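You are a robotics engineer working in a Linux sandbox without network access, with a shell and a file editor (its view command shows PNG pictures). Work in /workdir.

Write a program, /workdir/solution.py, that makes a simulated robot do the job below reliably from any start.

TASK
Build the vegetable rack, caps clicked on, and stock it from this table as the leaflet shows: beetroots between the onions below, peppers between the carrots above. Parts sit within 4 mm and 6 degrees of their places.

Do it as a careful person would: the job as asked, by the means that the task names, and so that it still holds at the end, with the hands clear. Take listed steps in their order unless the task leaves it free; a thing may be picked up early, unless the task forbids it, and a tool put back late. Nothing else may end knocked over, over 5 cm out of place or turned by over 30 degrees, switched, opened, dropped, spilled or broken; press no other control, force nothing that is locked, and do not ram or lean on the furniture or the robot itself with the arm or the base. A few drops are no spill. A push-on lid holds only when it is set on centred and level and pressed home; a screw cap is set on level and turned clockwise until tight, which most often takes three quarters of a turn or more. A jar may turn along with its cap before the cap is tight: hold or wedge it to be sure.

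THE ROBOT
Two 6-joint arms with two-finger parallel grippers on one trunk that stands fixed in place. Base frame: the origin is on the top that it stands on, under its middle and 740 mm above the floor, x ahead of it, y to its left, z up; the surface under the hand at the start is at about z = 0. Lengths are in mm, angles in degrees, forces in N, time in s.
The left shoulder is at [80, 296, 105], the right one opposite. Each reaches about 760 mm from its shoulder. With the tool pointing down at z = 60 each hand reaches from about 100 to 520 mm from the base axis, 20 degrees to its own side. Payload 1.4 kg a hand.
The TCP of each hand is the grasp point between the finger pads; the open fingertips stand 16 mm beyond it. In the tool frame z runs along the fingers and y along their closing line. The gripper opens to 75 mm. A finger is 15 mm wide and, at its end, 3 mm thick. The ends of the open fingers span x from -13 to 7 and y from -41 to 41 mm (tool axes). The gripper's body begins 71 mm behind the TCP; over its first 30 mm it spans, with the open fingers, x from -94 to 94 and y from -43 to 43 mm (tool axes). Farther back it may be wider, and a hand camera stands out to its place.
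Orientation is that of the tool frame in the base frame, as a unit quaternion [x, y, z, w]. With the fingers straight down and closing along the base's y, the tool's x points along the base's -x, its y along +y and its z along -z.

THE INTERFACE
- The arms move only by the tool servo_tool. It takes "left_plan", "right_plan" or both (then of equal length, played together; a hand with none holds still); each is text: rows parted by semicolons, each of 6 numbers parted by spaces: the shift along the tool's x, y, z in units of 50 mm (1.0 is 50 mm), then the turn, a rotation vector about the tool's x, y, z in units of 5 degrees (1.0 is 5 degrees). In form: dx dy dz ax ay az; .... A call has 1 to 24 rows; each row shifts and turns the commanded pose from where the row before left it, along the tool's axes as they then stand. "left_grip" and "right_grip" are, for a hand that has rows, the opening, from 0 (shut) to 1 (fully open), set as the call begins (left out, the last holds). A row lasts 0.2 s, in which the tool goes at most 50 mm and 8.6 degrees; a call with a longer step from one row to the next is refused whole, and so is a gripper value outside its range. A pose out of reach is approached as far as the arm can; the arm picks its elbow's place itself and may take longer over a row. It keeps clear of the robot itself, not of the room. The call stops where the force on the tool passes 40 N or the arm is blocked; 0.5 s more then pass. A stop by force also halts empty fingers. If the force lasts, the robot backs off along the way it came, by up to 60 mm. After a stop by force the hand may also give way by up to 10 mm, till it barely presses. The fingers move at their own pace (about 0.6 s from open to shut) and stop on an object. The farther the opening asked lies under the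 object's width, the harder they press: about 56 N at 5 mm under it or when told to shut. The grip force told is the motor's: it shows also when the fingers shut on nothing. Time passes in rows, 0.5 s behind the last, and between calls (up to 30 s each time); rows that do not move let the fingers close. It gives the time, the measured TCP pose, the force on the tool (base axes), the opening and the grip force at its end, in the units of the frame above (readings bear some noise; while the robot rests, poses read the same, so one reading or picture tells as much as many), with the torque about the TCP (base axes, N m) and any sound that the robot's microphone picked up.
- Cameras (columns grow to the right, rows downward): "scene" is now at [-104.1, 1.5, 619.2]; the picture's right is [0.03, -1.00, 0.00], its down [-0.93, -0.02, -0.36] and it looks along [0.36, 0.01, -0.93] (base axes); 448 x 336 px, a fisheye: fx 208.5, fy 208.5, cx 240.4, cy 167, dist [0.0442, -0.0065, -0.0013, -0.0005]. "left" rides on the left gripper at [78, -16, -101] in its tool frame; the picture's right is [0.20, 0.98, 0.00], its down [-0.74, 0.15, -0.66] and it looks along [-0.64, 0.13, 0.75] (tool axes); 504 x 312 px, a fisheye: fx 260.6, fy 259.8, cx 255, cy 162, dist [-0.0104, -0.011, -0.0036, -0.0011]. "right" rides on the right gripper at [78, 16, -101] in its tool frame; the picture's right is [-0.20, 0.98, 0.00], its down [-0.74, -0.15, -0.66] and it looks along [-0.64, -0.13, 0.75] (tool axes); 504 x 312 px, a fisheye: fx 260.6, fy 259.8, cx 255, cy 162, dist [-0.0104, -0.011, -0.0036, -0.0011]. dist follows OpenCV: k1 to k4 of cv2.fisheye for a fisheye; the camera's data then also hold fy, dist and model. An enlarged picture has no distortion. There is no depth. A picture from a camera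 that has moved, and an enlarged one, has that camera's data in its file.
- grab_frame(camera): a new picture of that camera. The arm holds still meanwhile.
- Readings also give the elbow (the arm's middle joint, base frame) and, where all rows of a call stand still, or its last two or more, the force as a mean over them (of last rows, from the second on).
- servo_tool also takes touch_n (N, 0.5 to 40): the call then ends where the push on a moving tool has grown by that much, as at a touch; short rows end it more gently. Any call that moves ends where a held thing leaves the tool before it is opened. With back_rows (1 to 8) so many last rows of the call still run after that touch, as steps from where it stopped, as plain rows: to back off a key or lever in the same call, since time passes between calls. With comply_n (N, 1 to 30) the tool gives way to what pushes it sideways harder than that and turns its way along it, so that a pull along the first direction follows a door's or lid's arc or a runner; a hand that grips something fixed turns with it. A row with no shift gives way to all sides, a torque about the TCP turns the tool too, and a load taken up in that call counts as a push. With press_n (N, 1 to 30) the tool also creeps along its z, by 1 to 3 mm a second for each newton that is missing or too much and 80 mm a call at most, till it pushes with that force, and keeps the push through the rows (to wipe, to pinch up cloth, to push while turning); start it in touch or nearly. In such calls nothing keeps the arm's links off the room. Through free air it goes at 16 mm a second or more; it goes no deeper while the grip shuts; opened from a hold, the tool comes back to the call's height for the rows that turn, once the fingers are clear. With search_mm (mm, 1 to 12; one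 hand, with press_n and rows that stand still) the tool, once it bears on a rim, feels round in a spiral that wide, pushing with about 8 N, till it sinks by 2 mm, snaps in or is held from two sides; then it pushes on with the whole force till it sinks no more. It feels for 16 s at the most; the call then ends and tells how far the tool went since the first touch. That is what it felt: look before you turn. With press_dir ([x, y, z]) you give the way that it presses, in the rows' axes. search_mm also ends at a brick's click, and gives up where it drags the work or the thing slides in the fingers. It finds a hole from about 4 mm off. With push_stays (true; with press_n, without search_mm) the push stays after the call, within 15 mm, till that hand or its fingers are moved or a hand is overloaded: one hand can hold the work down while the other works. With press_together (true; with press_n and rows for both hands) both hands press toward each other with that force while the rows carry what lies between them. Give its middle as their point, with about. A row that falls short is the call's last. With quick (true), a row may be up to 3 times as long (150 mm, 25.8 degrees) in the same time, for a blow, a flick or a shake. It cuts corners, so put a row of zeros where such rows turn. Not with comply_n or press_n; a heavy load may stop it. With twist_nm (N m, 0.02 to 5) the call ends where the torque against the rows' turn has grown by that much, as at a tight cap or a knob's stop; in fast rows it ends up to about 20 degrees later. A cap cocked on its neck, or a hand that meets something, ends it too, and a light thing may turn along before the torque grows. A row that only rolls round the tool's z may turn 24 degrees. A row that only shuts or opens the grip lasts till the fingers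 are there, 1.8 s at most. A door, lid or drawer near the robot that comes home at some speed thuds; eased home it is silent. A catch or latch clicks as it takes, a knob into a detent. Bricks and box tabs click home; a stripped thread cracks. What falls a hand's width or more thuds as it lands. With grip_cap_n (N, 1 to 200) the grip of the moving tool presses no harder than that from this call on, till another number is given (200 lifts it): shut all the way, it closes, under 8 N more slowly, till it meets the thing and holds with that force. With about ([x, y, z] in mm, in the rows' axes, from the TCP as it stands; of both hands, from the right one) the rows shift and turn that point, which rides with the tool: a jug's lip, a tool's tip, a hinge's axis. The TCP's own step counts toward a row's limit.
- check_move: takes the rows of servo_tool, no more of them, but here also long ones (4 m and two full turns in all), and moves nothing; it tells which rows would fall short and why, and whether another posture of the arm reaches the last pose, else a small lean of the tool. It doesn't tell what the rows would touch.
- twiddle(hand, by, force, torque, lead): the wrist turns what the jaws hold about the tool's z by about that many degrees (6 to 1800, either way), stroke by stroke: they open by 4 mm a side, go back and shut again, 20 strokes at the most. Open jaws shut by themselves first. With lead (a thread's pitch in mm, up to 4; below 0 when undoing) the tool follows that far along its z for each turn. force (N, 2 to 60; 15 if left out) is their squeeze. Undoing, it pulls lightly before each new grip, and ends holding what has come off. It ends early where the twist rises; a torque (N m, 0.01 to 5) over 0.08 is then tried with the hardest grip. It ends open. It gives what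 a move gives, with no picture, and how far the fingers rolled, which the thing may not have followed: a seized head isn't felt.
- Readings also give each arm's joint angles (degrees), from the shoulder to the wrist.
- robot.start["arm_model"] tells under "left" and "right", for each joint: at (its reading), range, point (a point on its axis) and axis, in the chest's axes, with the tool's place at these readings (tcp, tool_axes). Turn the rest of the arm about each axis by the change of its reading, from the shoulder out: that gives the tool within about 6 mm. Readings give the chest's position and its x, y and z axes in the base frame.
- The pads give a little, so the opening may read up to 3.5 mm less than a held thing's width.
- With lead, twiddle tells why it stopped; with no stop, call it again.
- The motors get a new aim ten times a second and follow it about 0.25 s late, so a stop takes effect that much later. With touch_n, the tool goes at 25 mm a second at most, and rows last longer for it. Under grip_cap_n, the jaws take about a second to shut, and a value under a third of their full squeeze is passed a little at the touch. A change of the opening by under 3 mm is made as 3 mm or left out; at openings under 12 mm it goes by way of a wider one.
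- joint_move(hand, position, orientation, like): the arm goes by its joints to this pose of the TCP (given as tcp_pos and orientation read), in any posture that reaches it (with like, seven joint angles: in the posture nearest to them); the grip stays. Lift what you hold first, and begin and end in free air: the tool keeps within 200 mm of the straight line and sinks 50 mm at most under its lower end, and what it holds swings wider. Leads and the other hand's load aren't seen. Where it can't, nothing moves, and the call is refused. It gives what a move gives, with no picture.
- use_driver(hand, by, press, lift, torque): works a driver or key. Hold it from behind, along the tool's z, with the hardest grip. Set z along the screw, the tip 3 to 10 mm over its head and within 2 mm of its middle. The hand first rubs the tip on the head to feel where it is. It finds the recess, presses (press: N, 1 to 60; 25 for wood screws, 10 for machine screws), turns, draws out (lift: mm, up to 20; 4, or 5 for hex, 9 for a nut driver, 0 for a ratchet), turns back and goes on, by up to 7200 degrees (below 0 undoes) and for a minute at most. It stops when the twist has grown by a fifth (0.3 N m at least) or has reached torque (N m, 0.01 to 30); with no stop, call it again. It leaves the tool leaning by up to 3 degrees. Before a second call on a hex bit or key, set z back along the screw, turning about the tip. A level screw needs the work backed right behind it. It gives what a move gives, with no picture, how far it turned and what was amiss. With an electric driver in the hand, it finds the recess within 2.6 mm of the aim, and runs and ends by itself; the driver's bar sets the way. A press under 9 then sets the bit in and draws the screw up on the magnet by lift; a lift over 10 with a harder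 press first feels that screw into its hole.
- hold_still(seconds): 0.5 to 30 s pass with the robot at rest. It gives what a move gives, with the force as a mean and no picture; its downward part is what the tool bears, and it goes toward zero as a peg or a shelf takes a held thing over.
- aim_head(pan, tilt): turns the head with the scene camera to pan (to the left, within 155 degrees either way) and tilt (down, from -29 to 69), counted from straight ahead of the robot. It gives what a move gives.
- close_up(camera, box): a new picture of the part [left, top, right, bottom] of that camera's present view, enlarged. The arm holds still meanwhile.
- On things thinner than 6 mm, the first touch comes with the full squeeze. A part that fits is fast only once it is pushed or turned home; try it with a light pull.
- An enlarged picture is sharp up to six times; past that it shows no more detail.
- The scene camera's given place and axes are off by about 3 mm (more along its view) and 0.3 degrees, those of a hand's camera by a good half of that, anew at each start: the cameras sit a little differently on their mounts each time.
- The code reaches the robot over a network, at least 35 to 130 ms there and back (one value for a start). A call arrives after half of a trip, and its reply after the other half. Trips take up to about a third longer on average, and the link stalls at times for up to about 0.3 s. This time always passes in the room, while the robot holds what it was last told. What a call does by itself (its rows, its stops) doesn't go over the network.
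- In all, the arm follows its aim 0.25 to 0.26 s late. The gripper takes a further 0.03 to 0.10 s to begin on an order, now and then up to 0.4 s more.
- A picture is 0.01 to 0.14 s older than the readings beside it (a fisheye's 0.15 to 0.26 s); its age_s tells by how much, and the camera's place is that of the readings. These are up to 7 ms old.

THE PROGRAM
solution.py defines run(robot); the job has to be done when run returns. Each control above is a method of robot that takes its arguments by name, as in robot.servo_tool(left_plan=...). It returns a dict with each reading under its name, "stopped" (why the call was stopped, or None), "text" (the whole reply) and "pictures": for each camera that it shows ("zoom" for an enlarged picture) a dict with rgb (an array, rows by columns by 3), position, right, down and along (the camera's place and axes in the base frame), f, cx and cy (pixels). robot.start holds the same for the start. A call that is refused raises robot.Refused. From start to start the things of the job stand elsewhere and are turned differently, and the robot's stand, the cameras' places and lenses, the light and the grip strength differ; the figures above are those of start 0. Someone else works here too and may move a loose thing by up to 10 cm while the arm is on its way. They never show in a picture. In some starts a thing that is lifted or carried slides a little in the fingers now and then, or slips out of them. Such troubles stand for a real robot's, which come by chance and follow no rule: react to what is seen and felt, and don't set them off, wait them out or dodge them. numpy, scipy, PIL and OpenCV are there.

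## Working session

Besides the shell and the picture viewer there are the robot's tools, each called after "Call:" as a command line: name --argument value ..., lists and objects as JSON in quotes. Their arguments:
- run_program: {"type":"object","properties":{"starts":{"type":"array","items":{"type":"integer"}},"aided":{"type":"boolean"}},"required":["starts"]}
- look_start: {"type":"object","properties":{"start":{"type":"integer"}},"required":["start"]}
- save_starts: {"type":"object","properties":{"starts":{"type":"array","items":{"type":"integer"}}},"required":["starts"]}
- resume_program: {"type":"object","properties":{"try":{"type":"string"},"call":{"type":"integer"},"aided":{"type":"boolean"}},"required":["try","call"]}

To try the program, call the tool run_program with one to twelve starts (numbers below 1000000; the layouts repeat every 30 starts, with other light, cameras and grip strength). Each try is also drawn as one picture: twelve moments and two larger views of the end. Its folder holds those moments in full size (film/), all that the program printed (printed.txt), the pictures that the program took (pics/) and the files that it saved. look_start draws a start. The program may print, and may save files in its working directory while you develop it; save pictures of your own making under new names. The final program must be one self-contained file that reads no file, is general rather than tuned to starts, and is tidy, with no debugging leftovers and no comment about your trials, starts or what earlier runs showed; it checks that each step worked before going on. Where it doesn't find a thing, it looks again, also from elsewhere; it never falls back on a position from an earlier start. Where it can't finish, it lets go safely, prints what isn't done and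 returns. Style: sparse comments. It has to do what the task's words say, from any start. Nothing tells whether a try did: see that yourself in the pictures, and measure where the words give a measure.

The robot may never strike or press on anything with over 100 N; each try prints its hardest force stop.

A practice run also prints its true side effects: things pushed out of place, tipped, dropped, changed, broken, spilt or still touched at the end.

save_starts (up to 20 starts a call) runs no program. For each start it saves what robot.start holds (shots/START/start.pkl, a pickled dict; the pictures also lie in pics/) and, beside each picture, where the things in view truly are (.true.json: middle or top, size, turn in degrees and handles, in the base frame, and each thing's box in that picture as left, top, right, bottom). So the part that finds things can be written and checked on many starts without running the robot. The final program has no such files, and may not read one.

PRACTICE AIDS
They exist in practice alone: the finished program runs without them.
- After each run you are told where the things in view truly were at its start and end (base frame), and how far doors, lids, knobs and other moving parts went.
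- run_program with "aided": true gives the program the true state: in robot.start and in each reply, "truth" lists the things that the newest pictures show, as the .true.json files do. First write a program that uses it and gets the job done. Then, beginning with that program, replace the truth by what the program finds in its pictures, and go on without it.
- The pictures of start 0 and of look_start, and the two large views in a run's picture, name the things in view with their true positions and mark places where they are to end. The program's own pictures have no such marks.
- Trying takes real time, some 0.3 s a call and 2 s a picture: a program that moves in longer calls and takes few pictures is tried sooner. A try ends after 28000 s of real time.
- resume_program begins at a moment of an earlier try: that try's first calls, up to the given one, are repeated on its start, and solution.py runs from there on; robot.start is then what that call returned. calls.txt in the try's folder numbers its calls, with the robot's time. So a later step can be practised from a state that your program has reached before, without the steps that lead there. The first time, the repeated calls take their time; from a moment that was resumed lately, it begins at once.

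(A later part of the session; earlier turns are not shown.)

Call:
run_program --starts '[1,144,135,123,124,127,129,131,132,133,134,137]' --aided true

```text
start 1: the program ran to its end; ended at 1773 s after 1202 calls; force stops 0; side effects: none; picture: runs/028_start1/film.png
truly, at the start (base frame, mm): green basket middle [232.0, 51.0, 31.0], turned -98.0 degrees; yellow basket middle [306.0, 304.0, 31.0], turned 1.0 degrees; rack post middle [168.0, 438.0, 101.0], turned -91.0 degrees; rack post middle [228.0, 437.0, 101.0], turned -91.0 degrees; rack post middle [288.0, 437.0, 101.0], turned -91.0 degrees; rack post middle [348.0, 436.0, 101.0], turned -91.0 degrees; red onion middle [189.0, -201.0, 29.0], turned -91.0 degrees; red onion middle [290.0, -277.0, 29.0], turned 69.0 degrees; red onion middle [282.0, -361.0, 29.0], turned 109.0 degrees; red onion middle [380.0, -286.0, 29.0], turned -171.0 degrees; beetroot middle [187.0, -279.0, 27.0], turned -52.0 degrees; beetroot middle [390.0, -202.0, 27.0], turned 148.0 degrees; green pepper middle [290.0, -199.0, 42.0], turned 28.0 degrees; carrot middle [392.0, 63.0, 14.0], turned -74.0 degrees; carrot middle [477.0, 54.0, 14.0], turned 96.0 degrees; post cap middle [407.0, -45.0, 9.0], turned -89.0 degrees
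truly, at the end (base frame, mm): green basket middle [232.0, 52.0, 31.0], turned -98.0 degrees; yellow basket middle [232.0, 51.0, 157.0], turned -98.0 degrees; rack post middle [201.0, 184.0, 107.0], turned -167.0 degrees; rack post middle [263.0, -81.0, 107.0], turned 172.0 degrees; rack post middle [164.0, -66.0, 107.0], turned -165.0 degrees; rack post middle [300.0, 169.0, 107.0], turned -134.0 degrees; red onion middle [208.0, 129.0, 29.0], turned -164.0 degrees; red onion middle [188.0, -16.0, 29.0], turned -25.0 degrees; beetroot middle [200.0, 56.0, 27.0], turned -39.0 degrees; green pepper middle [226.0, 6.0, 168.0], turned -5.0 degrees; green pepper middle [237.0, 93.0, 168.0], turned 70.0 degrees; carrot middle [282.0, 45.0, 144.0], turned 82.0 degrees; carrot middle [183.0, 60.0, 145.0], turned 82.0 degrees; post cap middle [164.0, -67.0, 199.0], turned -55.0 degrees; post cap middle [300.0, 169.0, 199.0], turned -52.0 degrees; post cap middle [263.0, -81.0, 200.0], turned -131.0 degrees
[1202 1770s] END real 2997s

start 144: the program ran to its end; ended at 1921 s after 1180 calls; force stops 0; side effects: none; picture: runs/028_start144/film.png
truly, at the start (base frame, mm): green basket middle [241.0, 77.0, 31.0], turned -95.0 degrees; yellow basket middle [292.0, 351.0, 31.0], turned -3.0 degrees; rack post middle [216.0, 496.0, 101.0], turned -85.0 degrees; rack post middle [275.0, 501.0, 101.0], turned -85.0 degrees; rack post middle [335.0, 507.0, 101.0], turned -85.0 degrees; rack post middle [395.0, 512.0, 101.0], turned -85.0 degrees; red onion middle [216.0, -174.0, 29.0], turned -92.0 degrees; red onion middle [316.0, -251.0, 29.0], turned 68.0 degrees; red onion middle [307.0, -335.0, 29.0], turned 108.0 degrees; red onion middle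 [405.0, -262.0, 29.0], turned -172.0 degrees; beetroot middle [213.0, -251.0, 27.0], turned -53.0 degrees; beetroot middle [417.0, -177.0, 27.0], turned 147.0 degrees; green pepper middle [207.0, -338.0, 42.0], turned -13.0 degrees; green pepper middle [317.0, -173.0, 42.0], turned 27.0 degrees; carrot middle [378.0, 87.0, 14.0], turned -84.0 degrees; carrot middle [480.0, 94.0, 14.0], turned 94.0 degrees
truly, at the end (base frame, mm): green basket middle [241.0, 77.0, 31.0], turned -95.0 degrees; yellow basket middle [241.0, 77.0, 157.0], turned -95.0 degrees; rack post middle [303.0, 199.0, 107.0], turned -156.0 degrees; rack post middle [180.0, -44.0, 107.0], turned 164.0 degrees; rack post middle [280.0, -53.0, 107.0], turned -178.0 degrees; rack post middle [203.0, 208.0, 107.0], turned -155.0 degrees; red onion middle [213.0, 154.0, 29.0], turned 123.0 degrees; red onion middle [201.0, 8.0, 29.0], turned 100.0 degrees; beetroot middle [209.0, 79.0, 27.0], turned -163.0 degrees; green pepper middle [245.0, 123.0, 168.0], turned 152.0 degrees; green pepper middle [236.0, 33.0, 168.0], turned 42.0 degrees; carrot middle [193.0, 82.0, 144.0], turned 85.0 degrees; carrot middle [292.0, 73.0, 144.0], turned 86.0 degrees; post cap middle [280.0, -53.0, 200.0], turned -123.0 degrees; post cap middle [203.0, 208.0, 200.0], turned -172.0 degrees; post cap middle [180.0, -44.0, 199.0], turned -33.0 degrees
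[742 1173s] SETBACK the fingers missed the cap
[926 1550s] SETBACK a cap is not to be found
[1180 1918s] END real 3012s

start 135: the program ran to its end; ended at 1331 s after 830 calls; force stops 0; side effects: none; picture: runs/028_start135/film.png
truly, at the start (base frame, mm): green basket middle [255.0, -271.0, 31.0], turned -78.0 degrees; yellow basket middle [321.0, -9.0, 31.0], turned 1.0 degrees; rack post middle [327.0, 152.0, 101.0], turned -92.0 degrees; rack post middle [387.0, 150.0, 101.0], turned -92.0 degrees; rack post middle [447.0, 147.0, 101.0], turned -92.0 degrees; rack post middle [506.0, 145.0, 101.0], turned -92.0 degrees; red onion middle [171.0, -520.0, 29.0], turned -94.0 degrees; red onion middle [270.0, -600.0, 29.0], turned 67.0 degrees; red onion middle [258.0, -684.0, 29.0], turned 107.0 degrees; red onion middle [358.0, -613.0, 29.0], turned -173.0 degrees; beetroot middle [166.0, -598.0, 27.0], turned -55.0 degrees; beetroot middle [372.0, -529.0, 27.0], turned 145.0 degrees; green pepper middle [158.0, -684.0, 42.0], turned -15.0 degrees; green pepper middle [272.0, -523.0, 42.0], turned 25.0 degrees; carrot middle [414.0, -237.0, 14.0], turned -92.0 degrees; carrot middle [481.0, -257.0, 14.0], turned 90.0 degrees
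truly, at the end (base frame, mm): green basket middle [255.0, -271.0, 31.0], turned -78.0 degrees; yellow basket middle [255.0, -271.0, 157.0], turned -78.0 degrees; rack post middle [233.0, -405.0, 107.0], turned -171.0 degrees; rack post middle [330.0, -385.0, 107.0], turned -168.0 degrees; rack post middle [180.0, -158.0, 107.0], turned -132.0 degrees; rack post middle [278.0, -137.0, 107.0], turned -138.0 degrees; red onion middle [237.0, -348.0, 29.0], turned 59.0 degrees; red onion middle [273.0, -191.0, 29.0], turned 120.0 degrees; red onion middle [207.0, -207.0, 29.0], turned -51.0 degrees; beetroot middle [289.0, -264.0, 27.0], turned -22.0 degrees; beetroot middle [222.0, -279.0, 27.0], turned 177.0 degrees; green pepper middle [248.0, -230.0, 168.0], turned 90.0 degrees; green pepper middle [265.0, -315.0, 168.0], turned 58.0 degrees; carrot middle [209.0, -282.0, 144.0], turned 102.0 degrees; carrot middle [305.0, -260.0, 144.0], turned 102.0 degrees; post cap middle [278.0, -137.0, 200.0], turned -172.0 degrees
[830 1328s] END real 2378s

start 123: the program ran to its end; ended at 1552 s after 1074 calls; force stops 0; side effects: none; picture: runs/028_start123/film.png
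truly, at the start (base frame, mm): green basket middle [271.0, -47.0, 31.0], turned -80.0 degrees; yellow basket middle [385.0, 237.0, 31.0], turned 0.0 degrees; rack post middle [263.0, 374.0, 101.0], turned -92.0 degrees; rack post middle [323.0, 373.0, 101.0], turned -92.0 degrees; rack post middle [383.0, 371.0, 101.0], turned -92.0 degrees; rack post middle [443.0, 369.0, 101.0], turned -92.0 degrees; red onion middle [206.0, -329.0, 29.0], turned -85.0 degrees; red onion middle [316.0, -392.0, 29.0], turned 75.0 degrees; red onion middle [317.0, -477.0, 29.0], turned 115.0 degrees; red onion middle [405.0, -392.0, 29.0], turned -165.0 degrees; beetroot middle [213.0, -406.0, 27.0], turned -46.0 degrees; beetroot middle [406.0, -307.0, 27.0], turned 154.0 degrees; green pepper middle [219.0, -492.0, 42.0], turned -6.0 degrees; green pepper middle [307.0, -316.0, 42.0], turned 34.0 degrees; carrot middle [410.0, -48.0, 14.0], turned -91.0 degrees; carrot middle [475.0, -53.0, 14.0], turned 90.0 degrees
truly, at the end (base frame, mm): green basket middle [271.0, -47.0, 31.0], turned -80.0 degrees; yellow basket middle [272.0, -47.0, 157.0], turned -80.0 degrees; rack post middle [344.0, -163.0, 107.0], turned 160.0 degrees; rack post middle [245.0, -181.0, 107.0], turned 160.0 degrees; rack post middle [298.0, 86.0, 107.0], turned -140.0 degrees; rack post middle [199.0, 68.0, 107.0], turned -144.0 degrees; red onion middle [224.0, 18.0, 29.0], turned 178.0 degrees; red onion middle [249.0, -125.0, 29.0], turned 135.0 degrees; red onion middle [290.0, 29.0, 29.0], turned -85.0 degrees; beetroot middle [239.0, -53.0, 27.0], turned -105.0 degrees; green pepper middle [263.0, -5.0, 168.0], turned 125.0 degrees; green pepper middle [280.0, -90.0, 168.0], turned 74.0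 degrees; carrot middle [223.0, -57.0, 144.0], turned 101.0 degrees; carrot middle [323.0, -37.0, 144.0], turned 101.0 degrees; post cap middle [200.0, 68.0, 199.0], turned -139.0 degrees; post cap middle [344.0, -163.0, 199.0], turned -148.0 degrees
[1074 1548s] END real 2707s

start 124: the program ran to its end; ended at 1306 s after 882 calls; force stops 0; side effects: none; picture: runs/028_start124/film.png
truly, at the start (base frame, mm): green basket middle [272.0, -332.0, 31.0], turned -98.0 degrees; yellow basket middle [264.0, -78.0, 31.0], turned 0.0 degrees; rack post middle [168.0, 53.0, 101.0], turned -91.0 degrees; rack post middle [228.0, 52.0, 101.0], turned -91.0 degrees; rack post middle [288.0, 51.0, 101.0], turned -91.0 degrees; rack post middle [348.0, 51.0, 101.0], turned -91.0 degrees; red onion middle [149.0, -576.0, 29.0], turned -86.0 degrees; red onion middle [256.0, -642.0, 29.0], turned 74.0 degrees; red onion middle [255.0, -727.0, 29.0], turned 114.0 degrees; red onion middle [346.0, -645.0, 29.0], turned -166.0 degrees; beetroot middle [153.0, -653.0, 27.0], turned -47.0 degrees; beetroot middle [349.0, -559.0, 27.0], turned 153.0 degrees; green pepper middle [156.0, -740.0, 42.0], turned -7.0 degrees; green pepper middle [249.0, -566.0, 42.0], turned 33.0 degrees; carrot middle [413.0, -367.0, 14.0], turned -95.0 degrees; carrot middle [480.0, -352.0, 14.0], turned 89.0 degrees
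truly, at the end (base frame, mm): green basket middle [272.0, -332.0, 31.0], turned -98.0 degrees; yellow basket middle [272.0, -332.0, 157.0], turned -98.0 degrees; rack post middle [205.0, -450.0, 107.0], turned 172.0 degrees; rack post middle [340.0, -214.0, 107.0], turned -152.0 degrees; rack post middle [241.0, -200.0, 107.0], turned -128.0 degrees; rack post middle [304.0, -464.0, 107.0], turned -158.0 degrees; red onion middle [230.0, -400.0, 29.0], turned 26.0 degrees; red onion middle [250.0, -257.0, 29.0], turned -61.0 degrees; beetroot middle [238.0, -327.0, 27.0], turned -76.0 degrees; green pepper middle [267.0, -374.0, 168.0], turned 55.0 degrees; green pepper middle [280.0, -289.0, 168.0], turned 76.0 degrees; carrot middle [224.0, -327.0, 144.0], turned 81.0 degrees; carrot middle [324.0, -340.0, 144.0], turned 82.0 degrees; post cap middle [304.0, -464.0, 200.0], turned -16.0 degrees; post cap middle [340.0, -214.0, 199.0], turned -38.0 degrees; post cap middle [241.0, -200.0, 200.0], turned -52.0 degrees
[13 19s] SETBACK the holder part is not to be seen
[882 1301s] END real 2407s

start 127: the program ran to its end; ended at 1365 s after 878 calls; force stops 0; side effects: none; picture: runs/028_start127/film.png
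truly, at the start (base frame, mm): green basket middle [166.0, -10.0, 31.0], turned -86.0 degrees; yellow basket middle [352.0, 259.0, 31.0], turned 170.0 degrees; rack post middle [274.0, 427.0, 101.0], turned -94.0 degrees; rack post middle [334.0, 423.0, 101.0], turned -94.0 degrees; rack post middle [394.0, 419.0, 101.0], turned -94.0 degrees; rack post middle [453.0, 414.0, 101.0], turned -94.0 degrees; red onion middle [231.0, -248.0, 29.0], turned -94.0 degrees; red onion middle [329.0, -330.0, 29.0], turned 66.0 degrees; red onion middle [316.0, -413.0, 29.0], turned 106.0 degrees; red onion middle [417.0, -344.0, 29.0], turned -174.0 degrees; beetroot middle [225.0, -326.0, 27.0], turned -55.0 degrees; beetroot middle [432.0, -260.0, 27.0], turned 145.0 degrees; green pepper middle [216.0, -412.0, 42.0], turned -15.0 degrees; green pepper middle [332.0, -253.0, 42.0], turned 25.0 degrees; carrot middle [346.0, 0.0, 14.0], turned -108.0 degrees; carrot middle [471.0, -8.0, 14.0], turned 78.0 degrees
truly, at the end (base frame, mm): green basket middle [166.0, -10.0, 31.0], turned -86.0 degrees; yellow basket middle [166.0, -10.0, 157.0], turned 94.0 degrees; rack post middle [224.0, -133.0, 107.0], turned 177.0 degrees; rack post middle [124.0, -139.0, 107.0], turned -177.0 degrees; rack post middle [108.0, 113.0, 107.0], turned 178.0 degrees; red onion middle [137.0, -87.0, 29.0], turned 39.0 degrees; red onion middle [126.0, 60.0, 29.0], turned 160.0 degrees; beetroot middle [132.0, -13.0, 27.0], turned -131.0 degrees; green pepper middle [168.0, -53.0, 168.0], turned 118.0 degrees; green pepper middle [164.0, 34.0, 168.0], turned 86.0 degrees; carrot middle [115.0, -13.0, 144.0], turned 93.0 degrees; carrot middle [214.0, -7.0, 145.0], turned 96.0 degrees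; post cap middle [208.0, 120.0, 200.0], turned 90.0 degrees; post cap middle [224.0, -133.0, 199.0], turned -89.0 degrees; post cap middle [108.0, 114.0, 199.0], turned -5.0 degrees; post cap middle [124.0, -139.0, 200.0], turned 39.0 degrees
[878 1362s] END real 2533s

start 129: the program ran to its end; ended at 1491 s after 970 calls; force stops 0; side effects: none; picture: runs/028_start129/film.png
truly, at the start (base frame, mm): green basket middle [233.0, -21.0, 31.0], turned -83.0 degrees; yellow basket middle [412.0, 242.0, 31.0], turned -1.0 degrees; rack post middle [220.0, 411.0, 101.0], turned -86.0 degrees; rack post middle [280.0, 415.0, 101.0], turned -86.0 degrees; rack post middle [340.0, 419.0, 101.0], turned -86.0 degrees; rack post middle [400.0, 423.0, 101.0], turned -86.0 degrees; red onion middle [229.0, -257.0, 29.0], turned -95.0 degrees; red onion middle [325.0, -339.0, 29.0], turned 65.0 degrees; red onion middle [311.0, -423.0, 29.0], turned 105.0 degrees; red onion middle [413.0, -355.0, 29.0], turned -175.0 degrees; beetroot middle [221.0, -335.0, 27.0], turned -56.0 degrees; beetroot middle [429.0, -271.0, 27.0], turned 144.0 degrees; green pepper middle [211.0, -421.0, 42.0], turned -16.0 degrees; green pepper middle [330.0, -262.0, 42.0], turned 24.0 degrees; carrot middle [386.0, 9.0, 14.0], turned -98.0 degrees; carrot middle [464.0, 16.0, 14.0], turned 103.0 degrees
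truly, at the end (base frame, mm): green basket middle [233.0, -21.0, 31.0], turned -83.0 degrees; yellow basket middle [233.0, -20.0, 157.0], turned -83.0 degrees; rack post middle [199.0, -152.0, 107.0], turned 163.0 degrees; rack post middle [169.0, 99.0, 107.0], turned -143.0 degrees; rack post middle [268.0, 111.0, 107.0], turned -147.0 degrees; red onion middle [209.0, -97.0, 29.0], turned 31.0 degrees; red onion middle [190.0, 47.0, 29.0], turned 162.0 degrees; beetroot middle [199.0, -25.0, 27.0], turned -129.0 degrees; green pepper middle [228.0, 24.0, 168.0], turned 141.0 degrees; green pepper middle [239.0, -64.0, 168.0], turned 83.0 degrees; carrot middle [184.0, -27.0, 145.0], turned 96.0 degrees; carrot middle [283.0, -13.0, 144.0], turned 98.0 degrees; post cap middle [298.0, -140.0, 200.0], turned -3.0 degrees; post cap middle [268.0, 111.0, 199.0], turned -56.0 degrees; post cap middle [169.0, 99.0, 200.0], turned -21.0 degrees; post cap middle [199.0, -152.0, 199.0], turned -159.0 degrees
[970 1486s] END real 2619s

start 131: the program ran to its end; ended at 1534 s after 1035 calls; force stops 0; side effects: none; picture: runs/028_start131/film.png
truly, at the start (base frame, mm): green basket middle [232.0, 60.0, 31.0], turned -93.0 degrees; yellow basket middle [314.0, 300.0, 31.0], turned 1.0 degrees; rack post middle [289.0, 472.0, 101.0], turned -100.0 degrees; rack post middle [348.0, 462.0, 101.0], turned -100.0 degrees; rack post middle [407.0, 451.0, 101.0], turned -100.0 degrees; rack post middle [466.0, 441.0, 101.0], turned -100.0 degrees; red onion middle [220.0, -234.0, 29.0], turned -83.0 degrees; red onion middle [331.0, -296.0, 29.0], turned 77.0 degrees; red onion middle [334.0, -380.0, 29.0], turned 117.0 degrees; red onion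 middle [421.0, -294.0, 29.0], turned -163.0 degrees; beetroot middle [229.0, -312.0, 27.0], turned -45.0 degrees; beetroot middle [420.0, -208.0, 27.0], turned 155.0 degrees; green pepper middle [236.0, -398.0, 42.0], turned -5.0 degrees; green pepper middle [320.0, -219.0, 42.0], turned 35.0 degrees; carrot middle [361.0, 104.0, 14.0], turned -85.0 degrees; carrot middle [458.0, 63.0, 14.0], turned 88.0 degrees
truly, at the end (base frame, mm): green basket middle [189.0, 66.0, 31.0], turned -97.0 degrees; yellow basket middle [189.0, 67.0, 157.0], turned -97.0 degrees; rack post middle [223.0, -65.0, 107.0], turned 168.0 degrees; rack post middle [124.0, -53.0, 107.0], turned -162.0 degrees; rack post middle [254.0, 186.0, 107.0], turned -157.0 degrees; red onion middle [162.0, 142.0, 29.0], turned 160.0 degrees; red onion middle [146.0, -2.0, 29.0], turned 150.0 degrees; beetroot middle [154.0, 69.0, 27.0], turned -91.0 degrees; green pepper middle [195.0, 109.0, 168.0], turned 152.0 degrees; green pepper middle [183.0, 21.0, 168.0], turned 68.0 degrees; carrot middle [244.0, 55.0, 144.0], turned 83.0 degrees; carrot middle [139.0, 74.0, 145.0], turned 83.0 degrees; post cap middle [155.0, 198.0, 199.0], turned -30.0 degrees; post cap middle [223.0, -65.0, 199.0], turned -98.0 degrees; post cap middle [124.0, -53.0, 200.0], turned -50.0 degrees; post cap middle [254.0, 186.0, 200.0], turned -78.0 degrees
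[34 51s] SETBACK the green basket is not where it was
[1035 1531s] END real 2693s

start 132: the program ran to its end; ended at 1488 s after 959 calls; force stops 0; side effects: none; picture: runs/028_start132/film.png
truly, at the start (base frame, mm): green basket middle [259.0, 45.0, 31.0], turned -103.0 degrees; yellow basket middle [284.0, 298.0, 31.0], turned 2.0 degrees; rack post middle [182.0, 471.0, 101.0], turned -96.0 degrees; rack post middle [241.0, 464.0, 101.0], turned -96.0 degrees; rack post middle [301.0, 458.0, 101.0], turned -96.0 degrees; rack post middle [361.0, 452.0, 101.0], turned -96.0 degrees; red onion middle [228.0, -200.0, 29.0], turned -94.0 degrees; red onion middle [326.0, -281.0, 29.0], turned 66.0 degrees; red onion middle [313.0, -365.0, 29.0], turned 106.0 degrees; red onion middle [414.0, -295.0, 29.0], turned -174.0 degrees; beetroot middle [222.0, -278.0, 27.0], turned -55.0 degrees; beetroot middle [429.0, -211.0, 27.0], turned 145.0 degrees; green pepper middle [213.0, -364.0, 42.0], turned -15.0 degrees; green pepper middle [329.0, -204.0, 42.0], turned 25.0 degrees; carrot middle [411.0, 47.0, 14.0], turned -92.0 degrees; carrot middle [496.0, 49.0, 14.0], turned 93.0 degrees
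truly, at the end (base frame, mm): green basket middle [206.0, 25.0, 31.0], turned -106.0 degrees; yellow basket middle [206.0, 26.0, 157.0], turned -106.0 degrees; rack post middle [219.0, -110.0, 107.0], turned 158.0 degrees; rack post middle [289.0, 133.0, 107.0], turned -172.0 degrees; rack post middle [123.0, -82.0, 107.0], turned 171.0 degrees; red onion middle [192.0, 105.0, 29.0], turned 150.0 degrees; red onion middle [154.0, -34.0, 29.0], turned 100.0 degrees; beetroot middle [174.0, 33.0, 27.0], turned 179.0 degrees; green pepper middle [194.0, -16.0, 168.0], turned 119.0 degrees; green pepper middle [219.0, 68.0, 168.0], turned 70.0 degrees; carrot middle [157.0, 38.0, 144.0], turned 75.0 degrees; carrot middle [253.0, 9.0, 145.0], turned 73.0 degrees; post cap middle [123.0, -82.0, 199.0], turned -58.0 degrees; post cap middle [219.0, -110.0, 200.0], turned -110.0 degrees; post cap middle [193.0, 161.0, 200.0], turned -70.0 degrees; post cap middle [289.0, 134.0, 199.0], turned -162.0 degrees
[31 51s] SETBACK the green basket is not where it was
[959 1485s] END real 2590s

start 133: the program ran to its end; ended at 1562 s after 1005 calls; force stops 0; side effects: none; picture: runs/028_start133/film.png
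truly, at the start (base frame, mm): green basket middle [274.0, -273.0, 31.0], turned -89.0 degrees; yellow basket middle [246.0, 1.0, 31.0], turned 7.0 degrees; rack post middle [277.0, 152.0, 101.0], turned -86.0 degrees; rack post middle [337.0, 156.0, 101.0], turned -86.0 degrees; rack post middle [397.0, 160.0, 101.0], turned -86.0 degrees; rack post middle [457.0, 164.0, 101.0], turned -86.0 degrees; red onion middle [138.0, -510.0, 29.0], turned -88.0 degrees; red onion middle [244.0, -580.0, 29.0], turned 72.0 degrees; red onion middle [240.0, -665.0, 29.0], turned 112.0 degrees; red onion middle [333.0, -585.0, 29.0], turned -168.0 degrees; beetroot middle [140.0, -588.0, 27.0], turned -49.0 degrees; beetroot middle [339.0, -500.0, 27.0], turned 151.0 degrees; green pepper middle [141.0, -675.0, 42.0], turned -9.0 degrees; green pepper middle [239.0, -503.0, 42.0], turned 31.0 degrees; carrot middle [410.0, -255.0, 14.0], turned -94.0 degrees; carrot middle [484.0, -246.0, 14.0], turned 83.0 degrees
truly, at the end (base frame, mm): green basket middle [274.0, -272.0, 31.0], turned -89.0 degrees; yellow basket middle [274.0, -272.0, 157.0], turned -89.0 degrees; rack post middle [322.0, -145.0, 107.0], turned -119.0 degrees; rack post middle [225.0, -400.0, 107.0], turned -176.0 degrees; rack post middle [325.0, -398.0, 107.0], turned -150.0 degrees; rack post middle [222.0, -147.0, 107.0], turned -149.0 degrees; red onion middle [244.0, -345.0, 29.0], turned 32.0 degrees; red onion middle [307.0, -198.0, 29.0], turned 102.0 degrees; red onion middle [240.0, -201.0, 29.0], turned -57.0 degrees; beetroot middle [308.0, -273.0, 27.0], turned 12.0 degrees; beetroot middle [241.0, -272.0, 27.0], turned -92.0 degrees; green pepper middle [277.0, -316.0, 168.0], turned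 72.0 degrees; green pepper middle [274.0, -229.0, 168.0], turned 92.0 degrees; carrot middle [225.0, -275.0, 144.0], turned 91.0 degrees; carrot middle [323.0, -274.0, 144.0], turned 89.0 degrees; post cap middle [225.0, -399.0, 199.0], turned 177.0 degrees
[1005 1559s] END real 2748s

start 134: the program ran to its end; ended at 1492 s after 947 calls; force stops 0; side effects: none; picture: runs/028_start134/film.png
truly, at the start (base frame, mm): green basket middle [253.0, -250.0, 31.0], turned -86.0 degrees; yellow basket middle [249.0, 25.0, 31.0], turned -5.0 degrees; rack post middle [318.0, 168.0, 101.0], turned -87.0 degrees; rack post middle [378.0, 171.0, 101.0], turned -87.0 degrees; rack post middle [438.0, 175.0, 101.0], turned -87.0 degrees; rack post middle [497.0, 178.0, 101.0], turned -87.0 degrees; red onion middle [179.0, -540.0, 29.0], turned -72.0 degrees; red onion middle [299.0, -579.0, 29.0], turned 88.0 degrees; red onion middle [319.0, -661.0, 29.0], turned 128.0 degrees; red onion middle [387.0, -560.0, 29.0], turned -152.0 degrees; beetroot middle [202.0, -615.0, 27.0], turned -33.0 degrees; beetroot middle [370.0, -476.0, 27.0], turned 167.0 degrees; green pepper middle [226.0, -698.0, 42.0], turned 7.0 degrees; green pepper middle [274.0, -506.0, 42.0], turned 47.0 degrees; carrot middle [395.0, -239.0, 14.0], turned -93.0 degrees; carrot middle [466.0, -243.0, 14.0], turned 78.0 degrees
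truly, at the end (base frame, mm): green basket middle [251.0, -250.0, 31.0], turned -87.0 degrees; yellow basket middle [252.0, -250.0, 157.0], turned -87.0 degrees; rack post middle [209.0, -380.0, 107.0], turned -147.0 degrees; rack post middle [309.0, -374.0, 107.0], turned -151.0 degrees; rack post middle [294.0, -121.0, 107.0], turned -124.0 degrees; rack post middle [194.0, -127.0, 107.0], turned -143.0 degrees; red onion middle [222.0, -324.0, 29.0], turned 153.0 degrees; red onion middle [279.0, -176.0, 29.0], turned -169.0 degrees; red onion middle [214.0, -179.0, 29.0], turned -24.0 degrees; beetroot middle [218.0, -251.0, 27.0], turned -57.0 degrees; beetroot middle [286.0, -247.0, 27.0], turned -150.0 degrees; green pepper middle [254.0, -293.0, 168.0], turned 90.0 degrees; green pepper middle [250.0, -205.0, 168.0], turned 100.0 degrees; carrot middle [301.0, -247.0, 145.0], turned 94.0 degrees; carrot middle [202.0, -253.0, 144.0], turned 93.0 degrees; post cap middle [309.0, -373.0, 200.0], turned -146.0 degrees
[947 1488s] END real 2620s

start 137: the program ran to its end; ended at 1584 s after 1038 calls; force stops 0; side effects: none; picture: runs/028_start137/film.png
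truly, at the start (base frame, mm): green basket middle [231.0, -46.0, 31.0], turned -88.0 degrees; yellow basket middle [359.0, 203.0, 31.0], turned -1.0 degrees; rack post middle [151.0, 378.0, 101.0], turned -92.0 degrees; rack post middle [211.0, 376.0, 101.0], turned -92.0 degrees; rack post middle [271.0, 374.0, 101.0], turned -92.0 degrees; rack post middle [331.0, 372.0, 101.0], turned -92.0 degrees; red onion middle [241.0, -272.0, 29.0], turned -98.0 degrees; red onion middle [333.0, -359.0, 29.0], turned 62.0 degrees; red onion middle [315.0, -442.0, 29.0], turned 102.0 degrees; red onion middle [420.0, -379.0, 29.0], turned -178.0 degrees; beetroot middle [230.0, -349.0, 27.0], turned -59.0 degrees; beetroot middle [440.0, -296.0, 27.0], turned 141.0 degrees; green pepper middle [215.0, -434.0, 42.0], turned -19.0 degrees; green pepper middle [341.0, -282.0, 42.0], turned 21.0 degrees; carrot middle [396.0, -66.0, 14.0], turned -86.0 degrees; carrot middle [479.0, -50.0, 14.0], turned 78.0 degrees
truly, at the end (base frame, mm): green basket middle [231.0, -46.0, 31.0], turned -88.0 degrees; yellow basket middle [232.0, -47.0, 157.0], turned -88.0 degrees; rack post middle [276.0, 82.0, 107.0], turned 152.0 degrees; rack post middle [187.0, -175.0, 107.0], turned -148.0 degrees; rack post middle [176.0, 78.0, 107.0], turned -148.0 degrees; rack post middle [287.0, -171.0, 107.0], turned 122.0 degrees; red onion middle [200.0, -119.0, 29.0], turned 54.0 degrees; red onion middle [195.0, 25.0, 29.0], turned 135.0 degrees; red onion middle [263.0, 26.0, 29.0], turned -104.0 degrees; beetroot middle [197.0, -48.0, 27.0], turned -136.0 degrees; green pepper middle [231.0, -3.0, 168.0], turned 135.0 degrees; green pepper middle [235.0, -93.0, 168.0], turned 72.0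 degrees; carrot middle [183.0, -49.0, 144.0], turned 92.0 degrees; carrot middle [282.0, -45.0, 144.0], turned 93.0 degrees; post cap middle [276.0, 82.0, 200.0], turned -98.0 degrees; post cap middle [187.0, -175.0, 200.0], turned -46.0 degrees
[630 975s] SETBACK the fingers missed the cap
[1038 1582s] END real 2744s
```

```bash
cd /workdir; cat tmp/endm.py; python3 tmp/endm.py '028_*'; for s in 144 137; do echo "== $s"; grep -E "TAKE.*cap|PLACED cap|SETB|HUNT|LOWERED|missing" runs/028_start$s/log.txt | cut -c1-170 | tail -32; done
```

```text
import re,glob,sys,numpy as np
num=lambda s:np.array([float(x) for x in re.findall(r'-?\d+\.?\d*',s)])
for f in sorted(glob.glob('runs/%s/log.txt'%sys.argv[1])):
    L=open(f).read().split('\n');out={}
    blocks=[i for i,l in enumerate(L) if 'RECOVER' in l]
    for l in L:
        m=re.search(r'\]    (onion|beetroot|carrot|pepper) \((.*?)\) [\d.]+ placed (\[.*?\]) misfit [\d.]+ TRUE \(array\((\[.*?\])\)',l)
        if m and np.abs(num(m[4])).max()<15:
            p=num(m[2])[:3];k=next((k for k in out if k[0]==m[1] and np.linalg.norm(np.array(k[1])-p)<25),(m[1],tuple(p)))
            out[k]=np.linalg.norm(num(m[4]))
    print(f.split('/')[1],' '.join('%s%.1f'%(k[0][0],v) for k,v in out.items()),'mends',sum('MEND' in l for l in L))
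028_start1 o0.5 o1.6 o1.1 o0.5 b1.3 b1.9 c2.3 c1.0 p1.9 p1.4 mends 7
028_start123 o1.0 o1.3 o2.6 o1.2 b1.5 b1.0 c1.3 c2.2 p0.5 p1.9 mends 7
028_start124 o2.5 o1.9 o1.9 o0.5 b1.5 b0.4 c2.5 c2.7 p1.9 p1.9 mends 3
028_start127 o1.8 o1.2 o1.1 o3.3 b1.4 b0.6 c1.3 c2.2 p1.1 p1.4 mends 1
028_start129 o1.0 o0.5 o1.9 o1.8 b0.3 b0.8 c1.5 c1.0 p0.7 p0.5 mends 4
028_start131 o2.3 o1.2 o2.1 o0.5 b1.7 b1.8 c1.4 c8.0 p1.8 p2.4 mends 12
028_start132 o1.5 o2.0 o2.0 o1.6 b1.5 b1.7 c2.0 c3.5 p0.9 p0.3 mends 3
028_start133 o0.5 o1.8 o2.7 o0.5 b1.2 b1.6 c2.3 c3.1 p1.3 p2.2 mends 8
028_start134 o0.8 o1.1 o2.3 o1.3 b1.2 b1.6 c0.4 c1.4 p1.1 p1.0 mends 4
028_start135 o1.5 o1.5 o0.6 o1.7 b1.0 b0.7 c3.0 c1.3 p1.3 p2.9 mends 2
028_start137 o1.2 o0.9 o0.9 o2.3 b0.8 b1.2 c1.0 c0.3 p2.5 p0.5 mends 4
028_start144 o1.1 o1.4 o1.5 o0.8 b1.4 b2.1 c1.9 c1.3 p1.1 p2.2 mends 4
== 144
[555 842s] LOWERED True [ 1.3 -0.6  7.2  0.  -0.3  0.1]
[596 901s] LOWERED True [ 0.8 -0.3  9.  -0.  -0.2 -0. ]
[622 912s]    room [array([835.,   0.,   0.]), array([   0. , -514.9,    0. ]), array([ 617.3, -130. ,  119.9])] missing {}
[661 980s] LOWERED True [ 0.3  0.3  1.  -0.4 -0.1  0.1]
[677 993s]    room [array([835.,   0.,   0.]), array([   0. , -514.9,    0. ]), array([ 617.3, -130. ,  119.9])] missing {'cap': 1}
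[677 993s] HUNT
[733 1156s]    room [array([835.,   0.,   0.]), array([   0. , -514.9,    0. ]), array([ 617.3, -130. ,  119.9])] missing {'cap': 1}
[733 1156s] TAKE left cap (421.6 220.7 0.0 h0.0 t0.0) -> (303.4 199.1 190.5 h-5.2 t0.1) slot cost 3.0 4.4 pitch 60 60 [ 11   6 126  19  85  -7] [ 27 -19 103  69 101  20]
[742 1173s] SETBACK the fingers missed the cap
[756 1184s]    room [array([835.,   0.,   0.]), array([   0. , -514.9,    0. ]), array([ 617.3, -130. ,  119.9])] missing {'cap': 2}
[756 1184s] HUNT
[815 1375s]    room [array([835.,   0.,   0.]), array([   0. , -514.9,    0. ]), array([ 617.3, -130. ,  119.9])] missing {'cap': 1}
[815 1375s] TAKE left cap (473.8 282.9 0.0 h0.0 t0.0) -> (303.4 199.1 190.6 h-5.1 t0.2) slot cost 3.2 4.5 pitch 60 60 [ -3  19 110  29  70 -38] [ 27 -19 103  69 101  20]
[847 1433s] LOWERED True [-0.3  1.7 -1.   0.3 -0.3  0.5]
[851 1438s] PLACED cap (303.4 199.1 190.5 h84.9 t0.2) local [0. 0. 0.] misfit 0.00 TRUE (array([-0.6, -0.2,  0.5]), -81.0, 0)
[851 1438s] TAKE right cap (381.2 -76.5 0.0 h0.0 t0.0) -> (280.8 -52.9 189.8 h14.9 t0.2) slot cost 3.0 4.7 pitch 60 60 [ 35  13 117  20  92   5] [ 52   0  87  69 107  34]
[888 1496s] LOWERED True [ 1.7 -1.7  0.7 -0.1 -0.7 -0.1]
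[892 1500s] PLACED cap (281.1 -52.3 189.8 h85.0 t0.1) local [0. 0. 0.] misfit 0.00 TRUE (array([-0.6, -0.3,  0.5]), -121.0, 0)
[892 1500s] TAKE right cap (473.8 -40.1 0.0 h0.0 t0.0) -> (181.5 -43.5 190.0 h75.0 t0.1) slot cost 3.0 6.1 pitch 60 60 [32 33 89 29 91  2] [ 61 -13  98  66  82 -12]
[922 1545s] LOWERED True [-1.2  0.3 -0.2  0.5  0.3  0.2]
[926 1550s] PLACED cap (181.5 -44.3 189.7 h84.9 t0.2) local [0. 0. 0.] misfit 0.00 TRUE (array([  0.3, -99.2,   0.5]), -122.0, 0)
[926 1550s] SETBACK a cap is not to be found
[939 1558s]    room [array([835.,   0.,   0.]), array([   0. , -514.9,    0. ]), array([ 617.3, -130. ,  119.9])] missing {'cap': 1}
[939 1558s] HUNT
[943 1573s]    room [array([835.,   0.,   0.]), array([   0. , -514.9,    0. ]), array([ 617.3, -130. ,  119.9])] missing {}
[943 1573s] TAKE left cap (426.4 143.5 0.0 h0.0 t0.0) -> (203.6 207.6 189.9 h-25.1 t0.2) slot cost 3.7 8.0 pitch 55 55 [ 17  13 119  22  67 -37] [ 41 -43 114  75  99  14]
[974 1621s] LOWERED True [ 0.4  0.8  0.7 -0.2 -0.7  0.4]
[978 1625s] PLACED cap (202.9 207.0 190.7 h85.0 t0.2) local [0. 0. 0.] misfit 0.00 TRUE None
[989 1631s]    room [array([835.,   0.,   0.]), array([   0. , -514.9,    0. ]), array([ 617.3, -130. ,  119.9])] missing {}
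[1034 1701s]    room [array([835.,   0.,   0.]), array([   0. , -514.9,    0. ]), array([ 617.3, -130. ,  119.9])] missing {}
[1109 1812s]    room [array([835.,   0.,   0.]), array([   0. , -514.9,    0. ]), array([ 617.3, -130. ,  119.9])] missing {}
[1180 1918s]    room [array([835.,   0.,   0.]), array([   0. , -514.9,    0. ]), array([ 617.3, -130. ,  119.9])] missing {}
== 137
[401 641s] LOWERED True [ 1.6 -1.8  8.1 -0.4 -0.4  0.1]
[438 701s] LOWERED True [ 0.  -2.5  9.9 -0.5 -0.2 -0.1]
[474 755s] LOWERED True [ 0.5 -0.9  8.  -0.2 -0.1  0. ]
[511 810s] LOWERED True [ 0.8 -0.7  9.1  0.  -0.2 -0.1]
[535 822s]    room [array([840.,   0.,   0.]), array([   0. , -622.6,    0. ]), array([ 627.3, -265. ,  119.9])] missing {}
[575 888s] LOWERED True [ 0.   2.   1.4 -0.  -0.   0.1]
[587 900s]    room [array([840.,   0.,   0.]), array([   0. , -622.6,    0. ]), array([ 627.3, -265. ,  119.9])] missing {}
[587 900s] TAKE right cap (497.8 -170.5 0.0 h0.0 t0.0) -> (289.2 -170.9 191.1 h2.2 t0.4) slot cost 3.0 4.7 pitch 60 60 [16 27 99 25 87 -3] [ 34 -15 100  69 105  29]
[616 949s] LOWERED True [ 0.6 -0.6 -0.4 -0.1 -0.  -0.1]
[620 954s] PLACED cap (289.6 -170.8 190.8 h92.2 t0.4) local [0. 0. 0.] misfit 0.00 TRUE (array([-0.4, -1.6,  1.5]), -104.0, 0)
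[620 954s] TAKE left cap (393.5 90.3 0.0 h0.0 t0.0) -> (279.7 82.0 191.8 h-7.8 t0.4) slot cost 3.4 5.0 pitch 55 55 [ 33   8 125  12  92   3] [ 55  -8  94  69 115  42]
[630 975s] SETBACK the fingers missed the cap
[642 987s]    room [array([840.,   0.,   0.]), array([   0. , -622.6,    0. ]), array([ 627.3, -265. ,  119.9])] missing {'cap': 1}
[642 987s] HUNT
[651 1018s]    room [array([840.,   0.,   0.]), array([   0. , -622.6,    0. ]), array([ 627.3, -265. ,  119.9])] missing {}
[651 1018s] TAKE right cap (421.6 -180.5 0.0 h0.0 t0.0) -> (280.2 81.6 190.5 h32.1 t0.1) slot cost 3.4 5.0 pitch 55 55 [ 16   9 125  13  82 -12] [ 64  20  66  64 107  27]
[690 1088s] LOWERED True [ 0.1  0.3  0.8 -0.1 -0.1 -0.1]
[694 1092s] PLACED cap (280.3 81.6 190.3 h92.1 t0.1) local [0. 0. 0.] misfit 0.00 TRUE (array([-0. , -1.7,  1.5]), -90.0, 0)
[694 1092s] TAKE left cap (359.1 32.9 0.0 h0.0 t0.0) -> (189.6 -174.9 190.1 h-87.9 t0.1) slot cost 6.6 9.8 pitch 45 45 [  29   36   86   69   46 -105] [ 73  18  73  46  7
[730 1147s] LOWERED False [-0.5 -1.2 10.9 -1.3 -0.3 -0.1]
[756 1170s] LOWERED False [ 0.2 -0.6 11.3 -1.1 -0.3 -0. ]
[770 1182s] LOWERED False [ 0.2 -2.2 10.8 -1.5 -0.4 -0. ]
[796 1217s] LOWERED True [-1.3  2.3  0.5  0.3  0.3  0. ]
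[800 1222s] PLACED cap (190.0 -175.0 190.1 h92.3 t0.1) local [0. 0. 0.] misfit 0.00 TRUE (array([ 0.1, -0.6,  1.5]), -46.0, 1)
[800 1222s] TAKE left cap (554.0 -26.1 0.0 h0.0 t0.0) -> (180.0 77.8 189.9 h-107.7 t0.1) slot cost 8.2 11.2 pitch 45 45 [ 29  46  73  21  68 -23] [ 43 -22 108  71  50 -56
[829 1266s] LOWERED True [-0.4 -0.9  0.3 -0.3  0.2 -0.1]
[833 1270s] PLACED cap (180.9 79.8 190.1 h91.9 t0.1) local [0. 0. 0.] misfit 0.00 TRUE (array([  0.9, -99.5,   1.5]), -96.0, 1)
[844 1278s]    room [array([840.,   0.,   0.]), array([   0. , -622.6,    0. ]), array([ 627.3, -265. ,  119.9])] missing {}
[886 1344s]    room [array([840.,   0.,   0.]), array([   0. , -622.6,    0. ]), array([ 627.3, -265. ,  119.9])] missing {}
[939 1431s]    room [array([840.,   0.,   0.]), array([   0. , -622.6,    0. ]), array([ 627.3, -265. ,  119.9])] missing {}
[1005 1537s]    room [array([840.,   0.,   0.]), array([   0. , -622.6,    0. ]), array([ 627.3, -265. ,  119.9])] missing {}
[1038 1582s]    room [array([840.,   0.,   0.]), array([   0. , -622.6,    0. ]), array([ 627.3, -265. ,  119.9])] missing {}
```

```bash
cd /workdir && sed -n '/^\[733 1156s\] TAKE/,/SETBACK/p' runs/028_start144/log.txt | cut -c1-200;  sed -n '/^\[620 954s\] TAKE/,/SETBACK/p' runs/028_start137/log.txt | cut -c1-200; ls runs/028_start144/f73*_cap.jpg runs/028_start137/f62*_cap.jpg; grep -E "\]    cap" runs/028_start144/log.txt | head -24 | cut -c1-80; grep -E "\]    cap" runs/028_start137/log.txt | sed -n '1,4p;17,32p' | cut -c1-80
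```

```text
[733 1156s] TAKE left cap (421.6 220.7 0.0 h0.0 t0.0) -> (303.4 199.1 190.5 h-5.2 t0.1) slot cost 3.0 4.4 pitch 60 60 [ 11   6 126  19  85  -7] [ 27 -19 103  69 101  20]
[733 1156s]    route left 1 0.0s gaps [51.8  9.5]
[735 1163s]    fit cap cam504 m1.00 (421.6 220.7 -0.1 h-0.0 t0.1) moved [-0.   0.  -0.1  0.1 -0.   0. ] sd [2.  1.3 0.4 0.3 0.3 0. ]
[735 1163s]    recheck cap (421.6 220.7 -0.1 h-0.0 t0.1) ([420.0, 220.0, 9.0], array([-1.6, -0.7,  0.1]), 129.0, 0)
[736 1166s]    slide z39 err [-4.6  2.7 -2.2  0.2  0.5  0. ] F [-1.   0.7  0.4] open 42.0
[737 1167s]    slide z20 err [-1.5  1.   1.6 -0.  -0.3  0.3] F [-2.5  0.6  0.8] open 42.0
[740 1171s]    settle err [-0.1  0.6 -0.1 -0.  -0.   0.2] F [-3.9  0.6 -0.2]
[742 1173s]    fingers 0 -> 0.0 41.1
[742 1173s] SETBACK the fingers missed the cap
[620 954s] TAKE left cap (393.5 90.3 0.0 h0.0 t0.0) -> (279.7 82.0 191.8 h-7.8 t0.4) slot cost 3.4 5.0 pitch 55 55 [ 33   8 125  12  92   3] [ 55  -8  94  69 115  42]
[620 954s]    route right 1 0.0s gaps [ 51.9 110.8]
[622 962s]    route left 1 0.0s gaps [111.5  10.8]
[625 968s]    fit cap cam504 m1.00 (392.5 91.6 -0.1 h-0.0 t0.1) moved [-1.   1.3 -0.1  0.1 -0.   0. ] sd [1.9 1.5 0.4 0.3 0.3 0. ]
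[625 968s]    recheck cap (392.5 91.6 -0.1 h-0.0 t0.1) ([388.0, 93.0, 9.0], array([-4.5,  1.4,  0.1]), -90.0, 0)
[626 971s]    slide z38 err [-1.7  0.4  0.7  0.   0.4  0. ] F [ 0.5 -0.6  2.5] open 42.0
[627 972s]    slide z19 err [-3.7  1.5 -1.   0.4  0.9 -0.1] F [-3.7  2.4  0. ] open 42.0
[628 974s]    settle err [-1.  -0.5  0.4  0.2  0.   0. ] F [-1.6  1.3  0.7]
[630 975s]    fingers 0 -> 0.0 42.1
[630 975s] SETBACK the fingers missed the cap
runs/028_start137/f620_cap.jpg
runs/028_start137/f625_cap.jpg
runs/028_start144/f735_cap.jpg
[21 19s]    cap (473.8 282.9 0.0 h0.0 t0.0) 0.90
[21 19s]    cap (475.8 -40.1 0.0 h0.0 t0.0) 0.89
[21 19s]    cap (381.5 -78.2 0.0 h0.0 t0.0) 0.87
[21 19s]    cap (421.6 220.7 0.0 h0.0 t0.0) 0.87
[205 338s]    cap (475.8 -40.1 0.0 h0.0 t0.0) 0.95
[205 338s]    cap (381.5 -78.2 0.0 h0.0 t0.0) 0.90
[205 338s]    cap (473.8 282.9 0.0 h0.0 t0.0) 0.88
[205 338s]    cap (421.6 220.7 0.0 h0.0 t0.0) 0.87
[245 386s]    cap (475.8 -40.1 0.0 h0.0 t0.0) 0.94
[245 386s]    cap (381.5 -78.2 0.0 h0.0 t0.0) 0.90
[245 386s]    cap (421.6 220.7 0.0 h0.0 t0.0) 0.87
[245 386s]    cap (473.8 282.9 0.0 h0.0 t0.0) 0.86
[285 434s]    cap (475.8 -40.1 0.0 h0.0 t0.0) 0.95
[285 434s]    cap (381.5 -78.2 0.0 h0.0 t0.0) 0.92
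[285 434s]    cap (421.6 220.7 0.0 h0.0 t0.0) 0.88
[285 434s]    cap (473.8 282.9 0.0 h0.0 t0.0) 0.87
[363 552s]    cap (475.8 -40.1 0.0 h0.0 t0.0) 0.95
[363 552s]    cap (381.5 -78.2 0.0 h0.0 t0.0) 0.93
[363 552s]    cap (473.8 282.9 0.0 h0.0 t0.0) 0.87
[363 552s]    cap (421.6 220.7 0.0 h0.0 t0.0) 0.86
[411 608s]    cap (475.8 -40.1 0.0 h0.0 t0.0) 0.96
[411 608s]    cap (381.5 -78.2 0.0 h0.0 t0.0) 0.93
[411 608s]    cap (473.8 282.9 0.0 h0.0 t0.0) 0.88
[411 608s]    cap (421.6 220.7 0.0 h0.0 t0.0) 0.87
[20 19s]    cap (554.0 -26.1 0.0 h0.0 t0.0) 0.90
[20 19s]    cap (419.6 -180.5 0.0 h0.0 t0.0) 0.87
[20 19s]    cap (497.8 -170.5 0.0 h0.0 t0.0) 0.87
[20 19s]    cap (393.5 92.3 0.0 h0.0 t0.0) 0.87
[328 511s]    cap (554.0 -26.1 0.0 h0.0 t0.0) 0.91
[328 511s]    cap (391.5 92.3 0.0 h0.0 t0.0) 0.88
[328 511s]    cap (499.8 -170.5 0.0 h0.0 t0.0) 0.88
[328 511s]    cap (419.6 -180.5 0.0 h0.0 t0.0) 0.87
[371 581s]    cap (554.0 -26.1 0.0 h0.0 t0.0) 0.91
[371 581s]    cap (499.8 -170.5 0.0 h0.0 t0.0) 0.88
[371 581s]    cap (419.6 -180.5 0.0 h0.0 t0.0) 0.88
[371 581s]    cap (391.5 92.3 0.0 h0.0 t0.0) 0.88
[535 822s]    cap (421.6 -180.5 0.0 h0.0 t0.0) 0.91
[535 822s]    cap (554.0 -26.1 0.0 h0.0 t0.0) 0.90
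[535 822s]    cap (499.8 -170.5 0.0 h0.0 t0.0) 0.88
[535 822s]    cap (393.5 90.3 0.0 h0.0 t0.0) 0.69
[587 900s]    cap (497.8 -170.5 0.0 h0.0 t0.0) 0.88
[587 900s]    cap (554.0 -26.1 0.0 h0.0 t0.0) 0.84
[587 900s]    cap (421.6 -180.5 0.0 h0.0 t0.0) 0.72
[587 900s]    cap (393.5 90.3 0.0 h0.0 t0.0) 0.69
```

```bash
cd /workdir && grep -E "TAKE.*(carrot|green)|PLACED (carrot|green)|SETB|MEND|NUDGE|insist" runs/028_start131/log.txt | cut -c1-230 | tail -42
```

```text
[34 51s] SETBACK the green basket is not where it was
[219 358s] MEND onion [ 2.6 -1.4 -0. ] misfit 0.84 0 TRUE (array([ 1.8, -1.9,  0. ]), 20.0, 16)
[255 401s] MEND onion [ 2.4 -0.3  0. ] misfit 0.71 0 TRUE (array([0.6, 0.7, 0. ]), -110.0, 16)
[364 556s] TAKE left carrot (358.2 106.0 14.0 h96.0 t90.0) -> (520.0 210.0 14.0 h-90.0 t90.0) SPOT cost 0.2 8.9 pitch 83 83 [ 38  32  90  65  94 -44] [ 6 46 66 68 82 98]
[390 627s] PLACED carrot (520.2 209.6 14.0 h-91.4 t89.9) local LOOSE misfit -1.00 TRUE ([522.0, 207.0, 14.0], array([ 1.8, -2.6,  0. ]), 91.0, 9)
[788 1180s] TAKE right carrot (456.6 64.6 14.0 h-91.4 t90.0) -> (157.3 70.8 144.8 h-162.8 t90.0) slot cost 0.8 8.4 pitch 68 68 [ 37  49  58  60  71 -52] [ 75   3  93  61  84 -10]
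[813 1224s] PLACED carrot (157.1 66.7 144.9 h89.1 t90.1) local [  0.  -20.3  -4. ] misfit 5.18 TRUE (array([  0. , -18.9,  -0.8]), 84.0, 10)
[824 1232s] MEND carrot [  0.1 -18.6  -1.4] misfit 4.65 0 TRUE (array([  0. , -18.9,  -0.8]), 84.0, 10)
[824 1232s] TAKE right carrot (155.6 69.9 144.7 h-67.5 t89.9) -> (137.4 73.5 144.8 h153.8 t90.0) slot cost 2.3 6.7 pitch 62 62 [ 66   8  90  66  66 -14] [ 69   6  92  64  67 -10]
[847 1269s] PLACED carrot (136.6 73.4 144.5 h91.6 t90.0) local [-0.   0.9  0. ] misfit 0.23 TRUE (array([0. , 0.7, 2.8]), 83.0, 9)
[847 1269s] TAKE left carrot (520.5 206.9 14.0 h-89.7 t90.0) -> (236.8 61.1 144.5 h81.1 t90.1) slot cost 2.0 3.9 pitch 71 72 [ 18  34  87  42  89 -70] [ 66   2  97  66 100 -31]
[884 1334s] PLACED carrot (241.9 57.6 144.6 h-109.2 t90.0) local [ 0.2 -6.4 -2.6] misfit 1.74 TRUE (array([ 0. , -5.9, -4.2]), 83.0, 10)
[896 1342s] MEND carrot [-0.   0.3  2.5] misfit 0.62 1 TRUE (array([-1. ,  0.7,  2.8]), 83.0, 10)
[896 1342s] TAKE right carrot (137.1 75.1 144.8 h-47.6 t90.0) -> (137.2 72.7 144.8 h34.0 t90.1) slot cost 6.1 10.5 pitch 62 62 [ 69   7  91  64  67 -10] [ 69   6  92  64  67 -10]
[918 1377s] PLACED carrot (136.8 72.0 144.5 h74.1 t90.0) local [-0.   0.2 -1.3] misfit 0.34 TRUE (array([-1. ,  0.5,  0.9]), 83.0, 10)
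[932 1386s] MEND carrot [ 0.3 -5.9 -4.5] misfit 1.84 0 TRUE (array([ 0. , -7. , -5.1]), 83.0, 10)
[932 1386s] MEND carrot [ 0.3 -5.9 -4.5] misfit 1.84 1 TRUE (array([ 0. , -7. , -5.1]), 83.0, 10)
[932 1386s] MEND carrot [ 0.3 -5.9 -4.5] misfit 1.84 2 TRUE (array([ 0. , -7. , -5.1]), 83.0, 10)
[932 1386s] MEND carrot [ 0.3 -5.9 -4.5] misfit 1.84 3 TRUE (array([ 0. , -7. , -5.1]), 83.0, 10)
[932 1386s] MEND carrot [ 0.3 -5.9 -4.5] misfit 1.84 4 TRUE (array([ 0. , -7. , -5.1]), 83.0, 10)
[932 1386s] MEND carrot [ 0.3 -5.9 -4.5] misfit 1.84 5 TRUE (array([ 0. , -7. , -5.1]), 83.0, 10)
[932 1386s] MEND carrot [ 0.3 -5.9 -4.5] misfit 1.84 6 TRUE (array([ 0. , -7. , -5.1]), 83.0, 10)
[997 1484s] MEND pepper [ 2.6  1.9 -0.1] misfit 0.82 0 TRUE (array([2. , 2.6, 0. ]), 150.0, 3)
```

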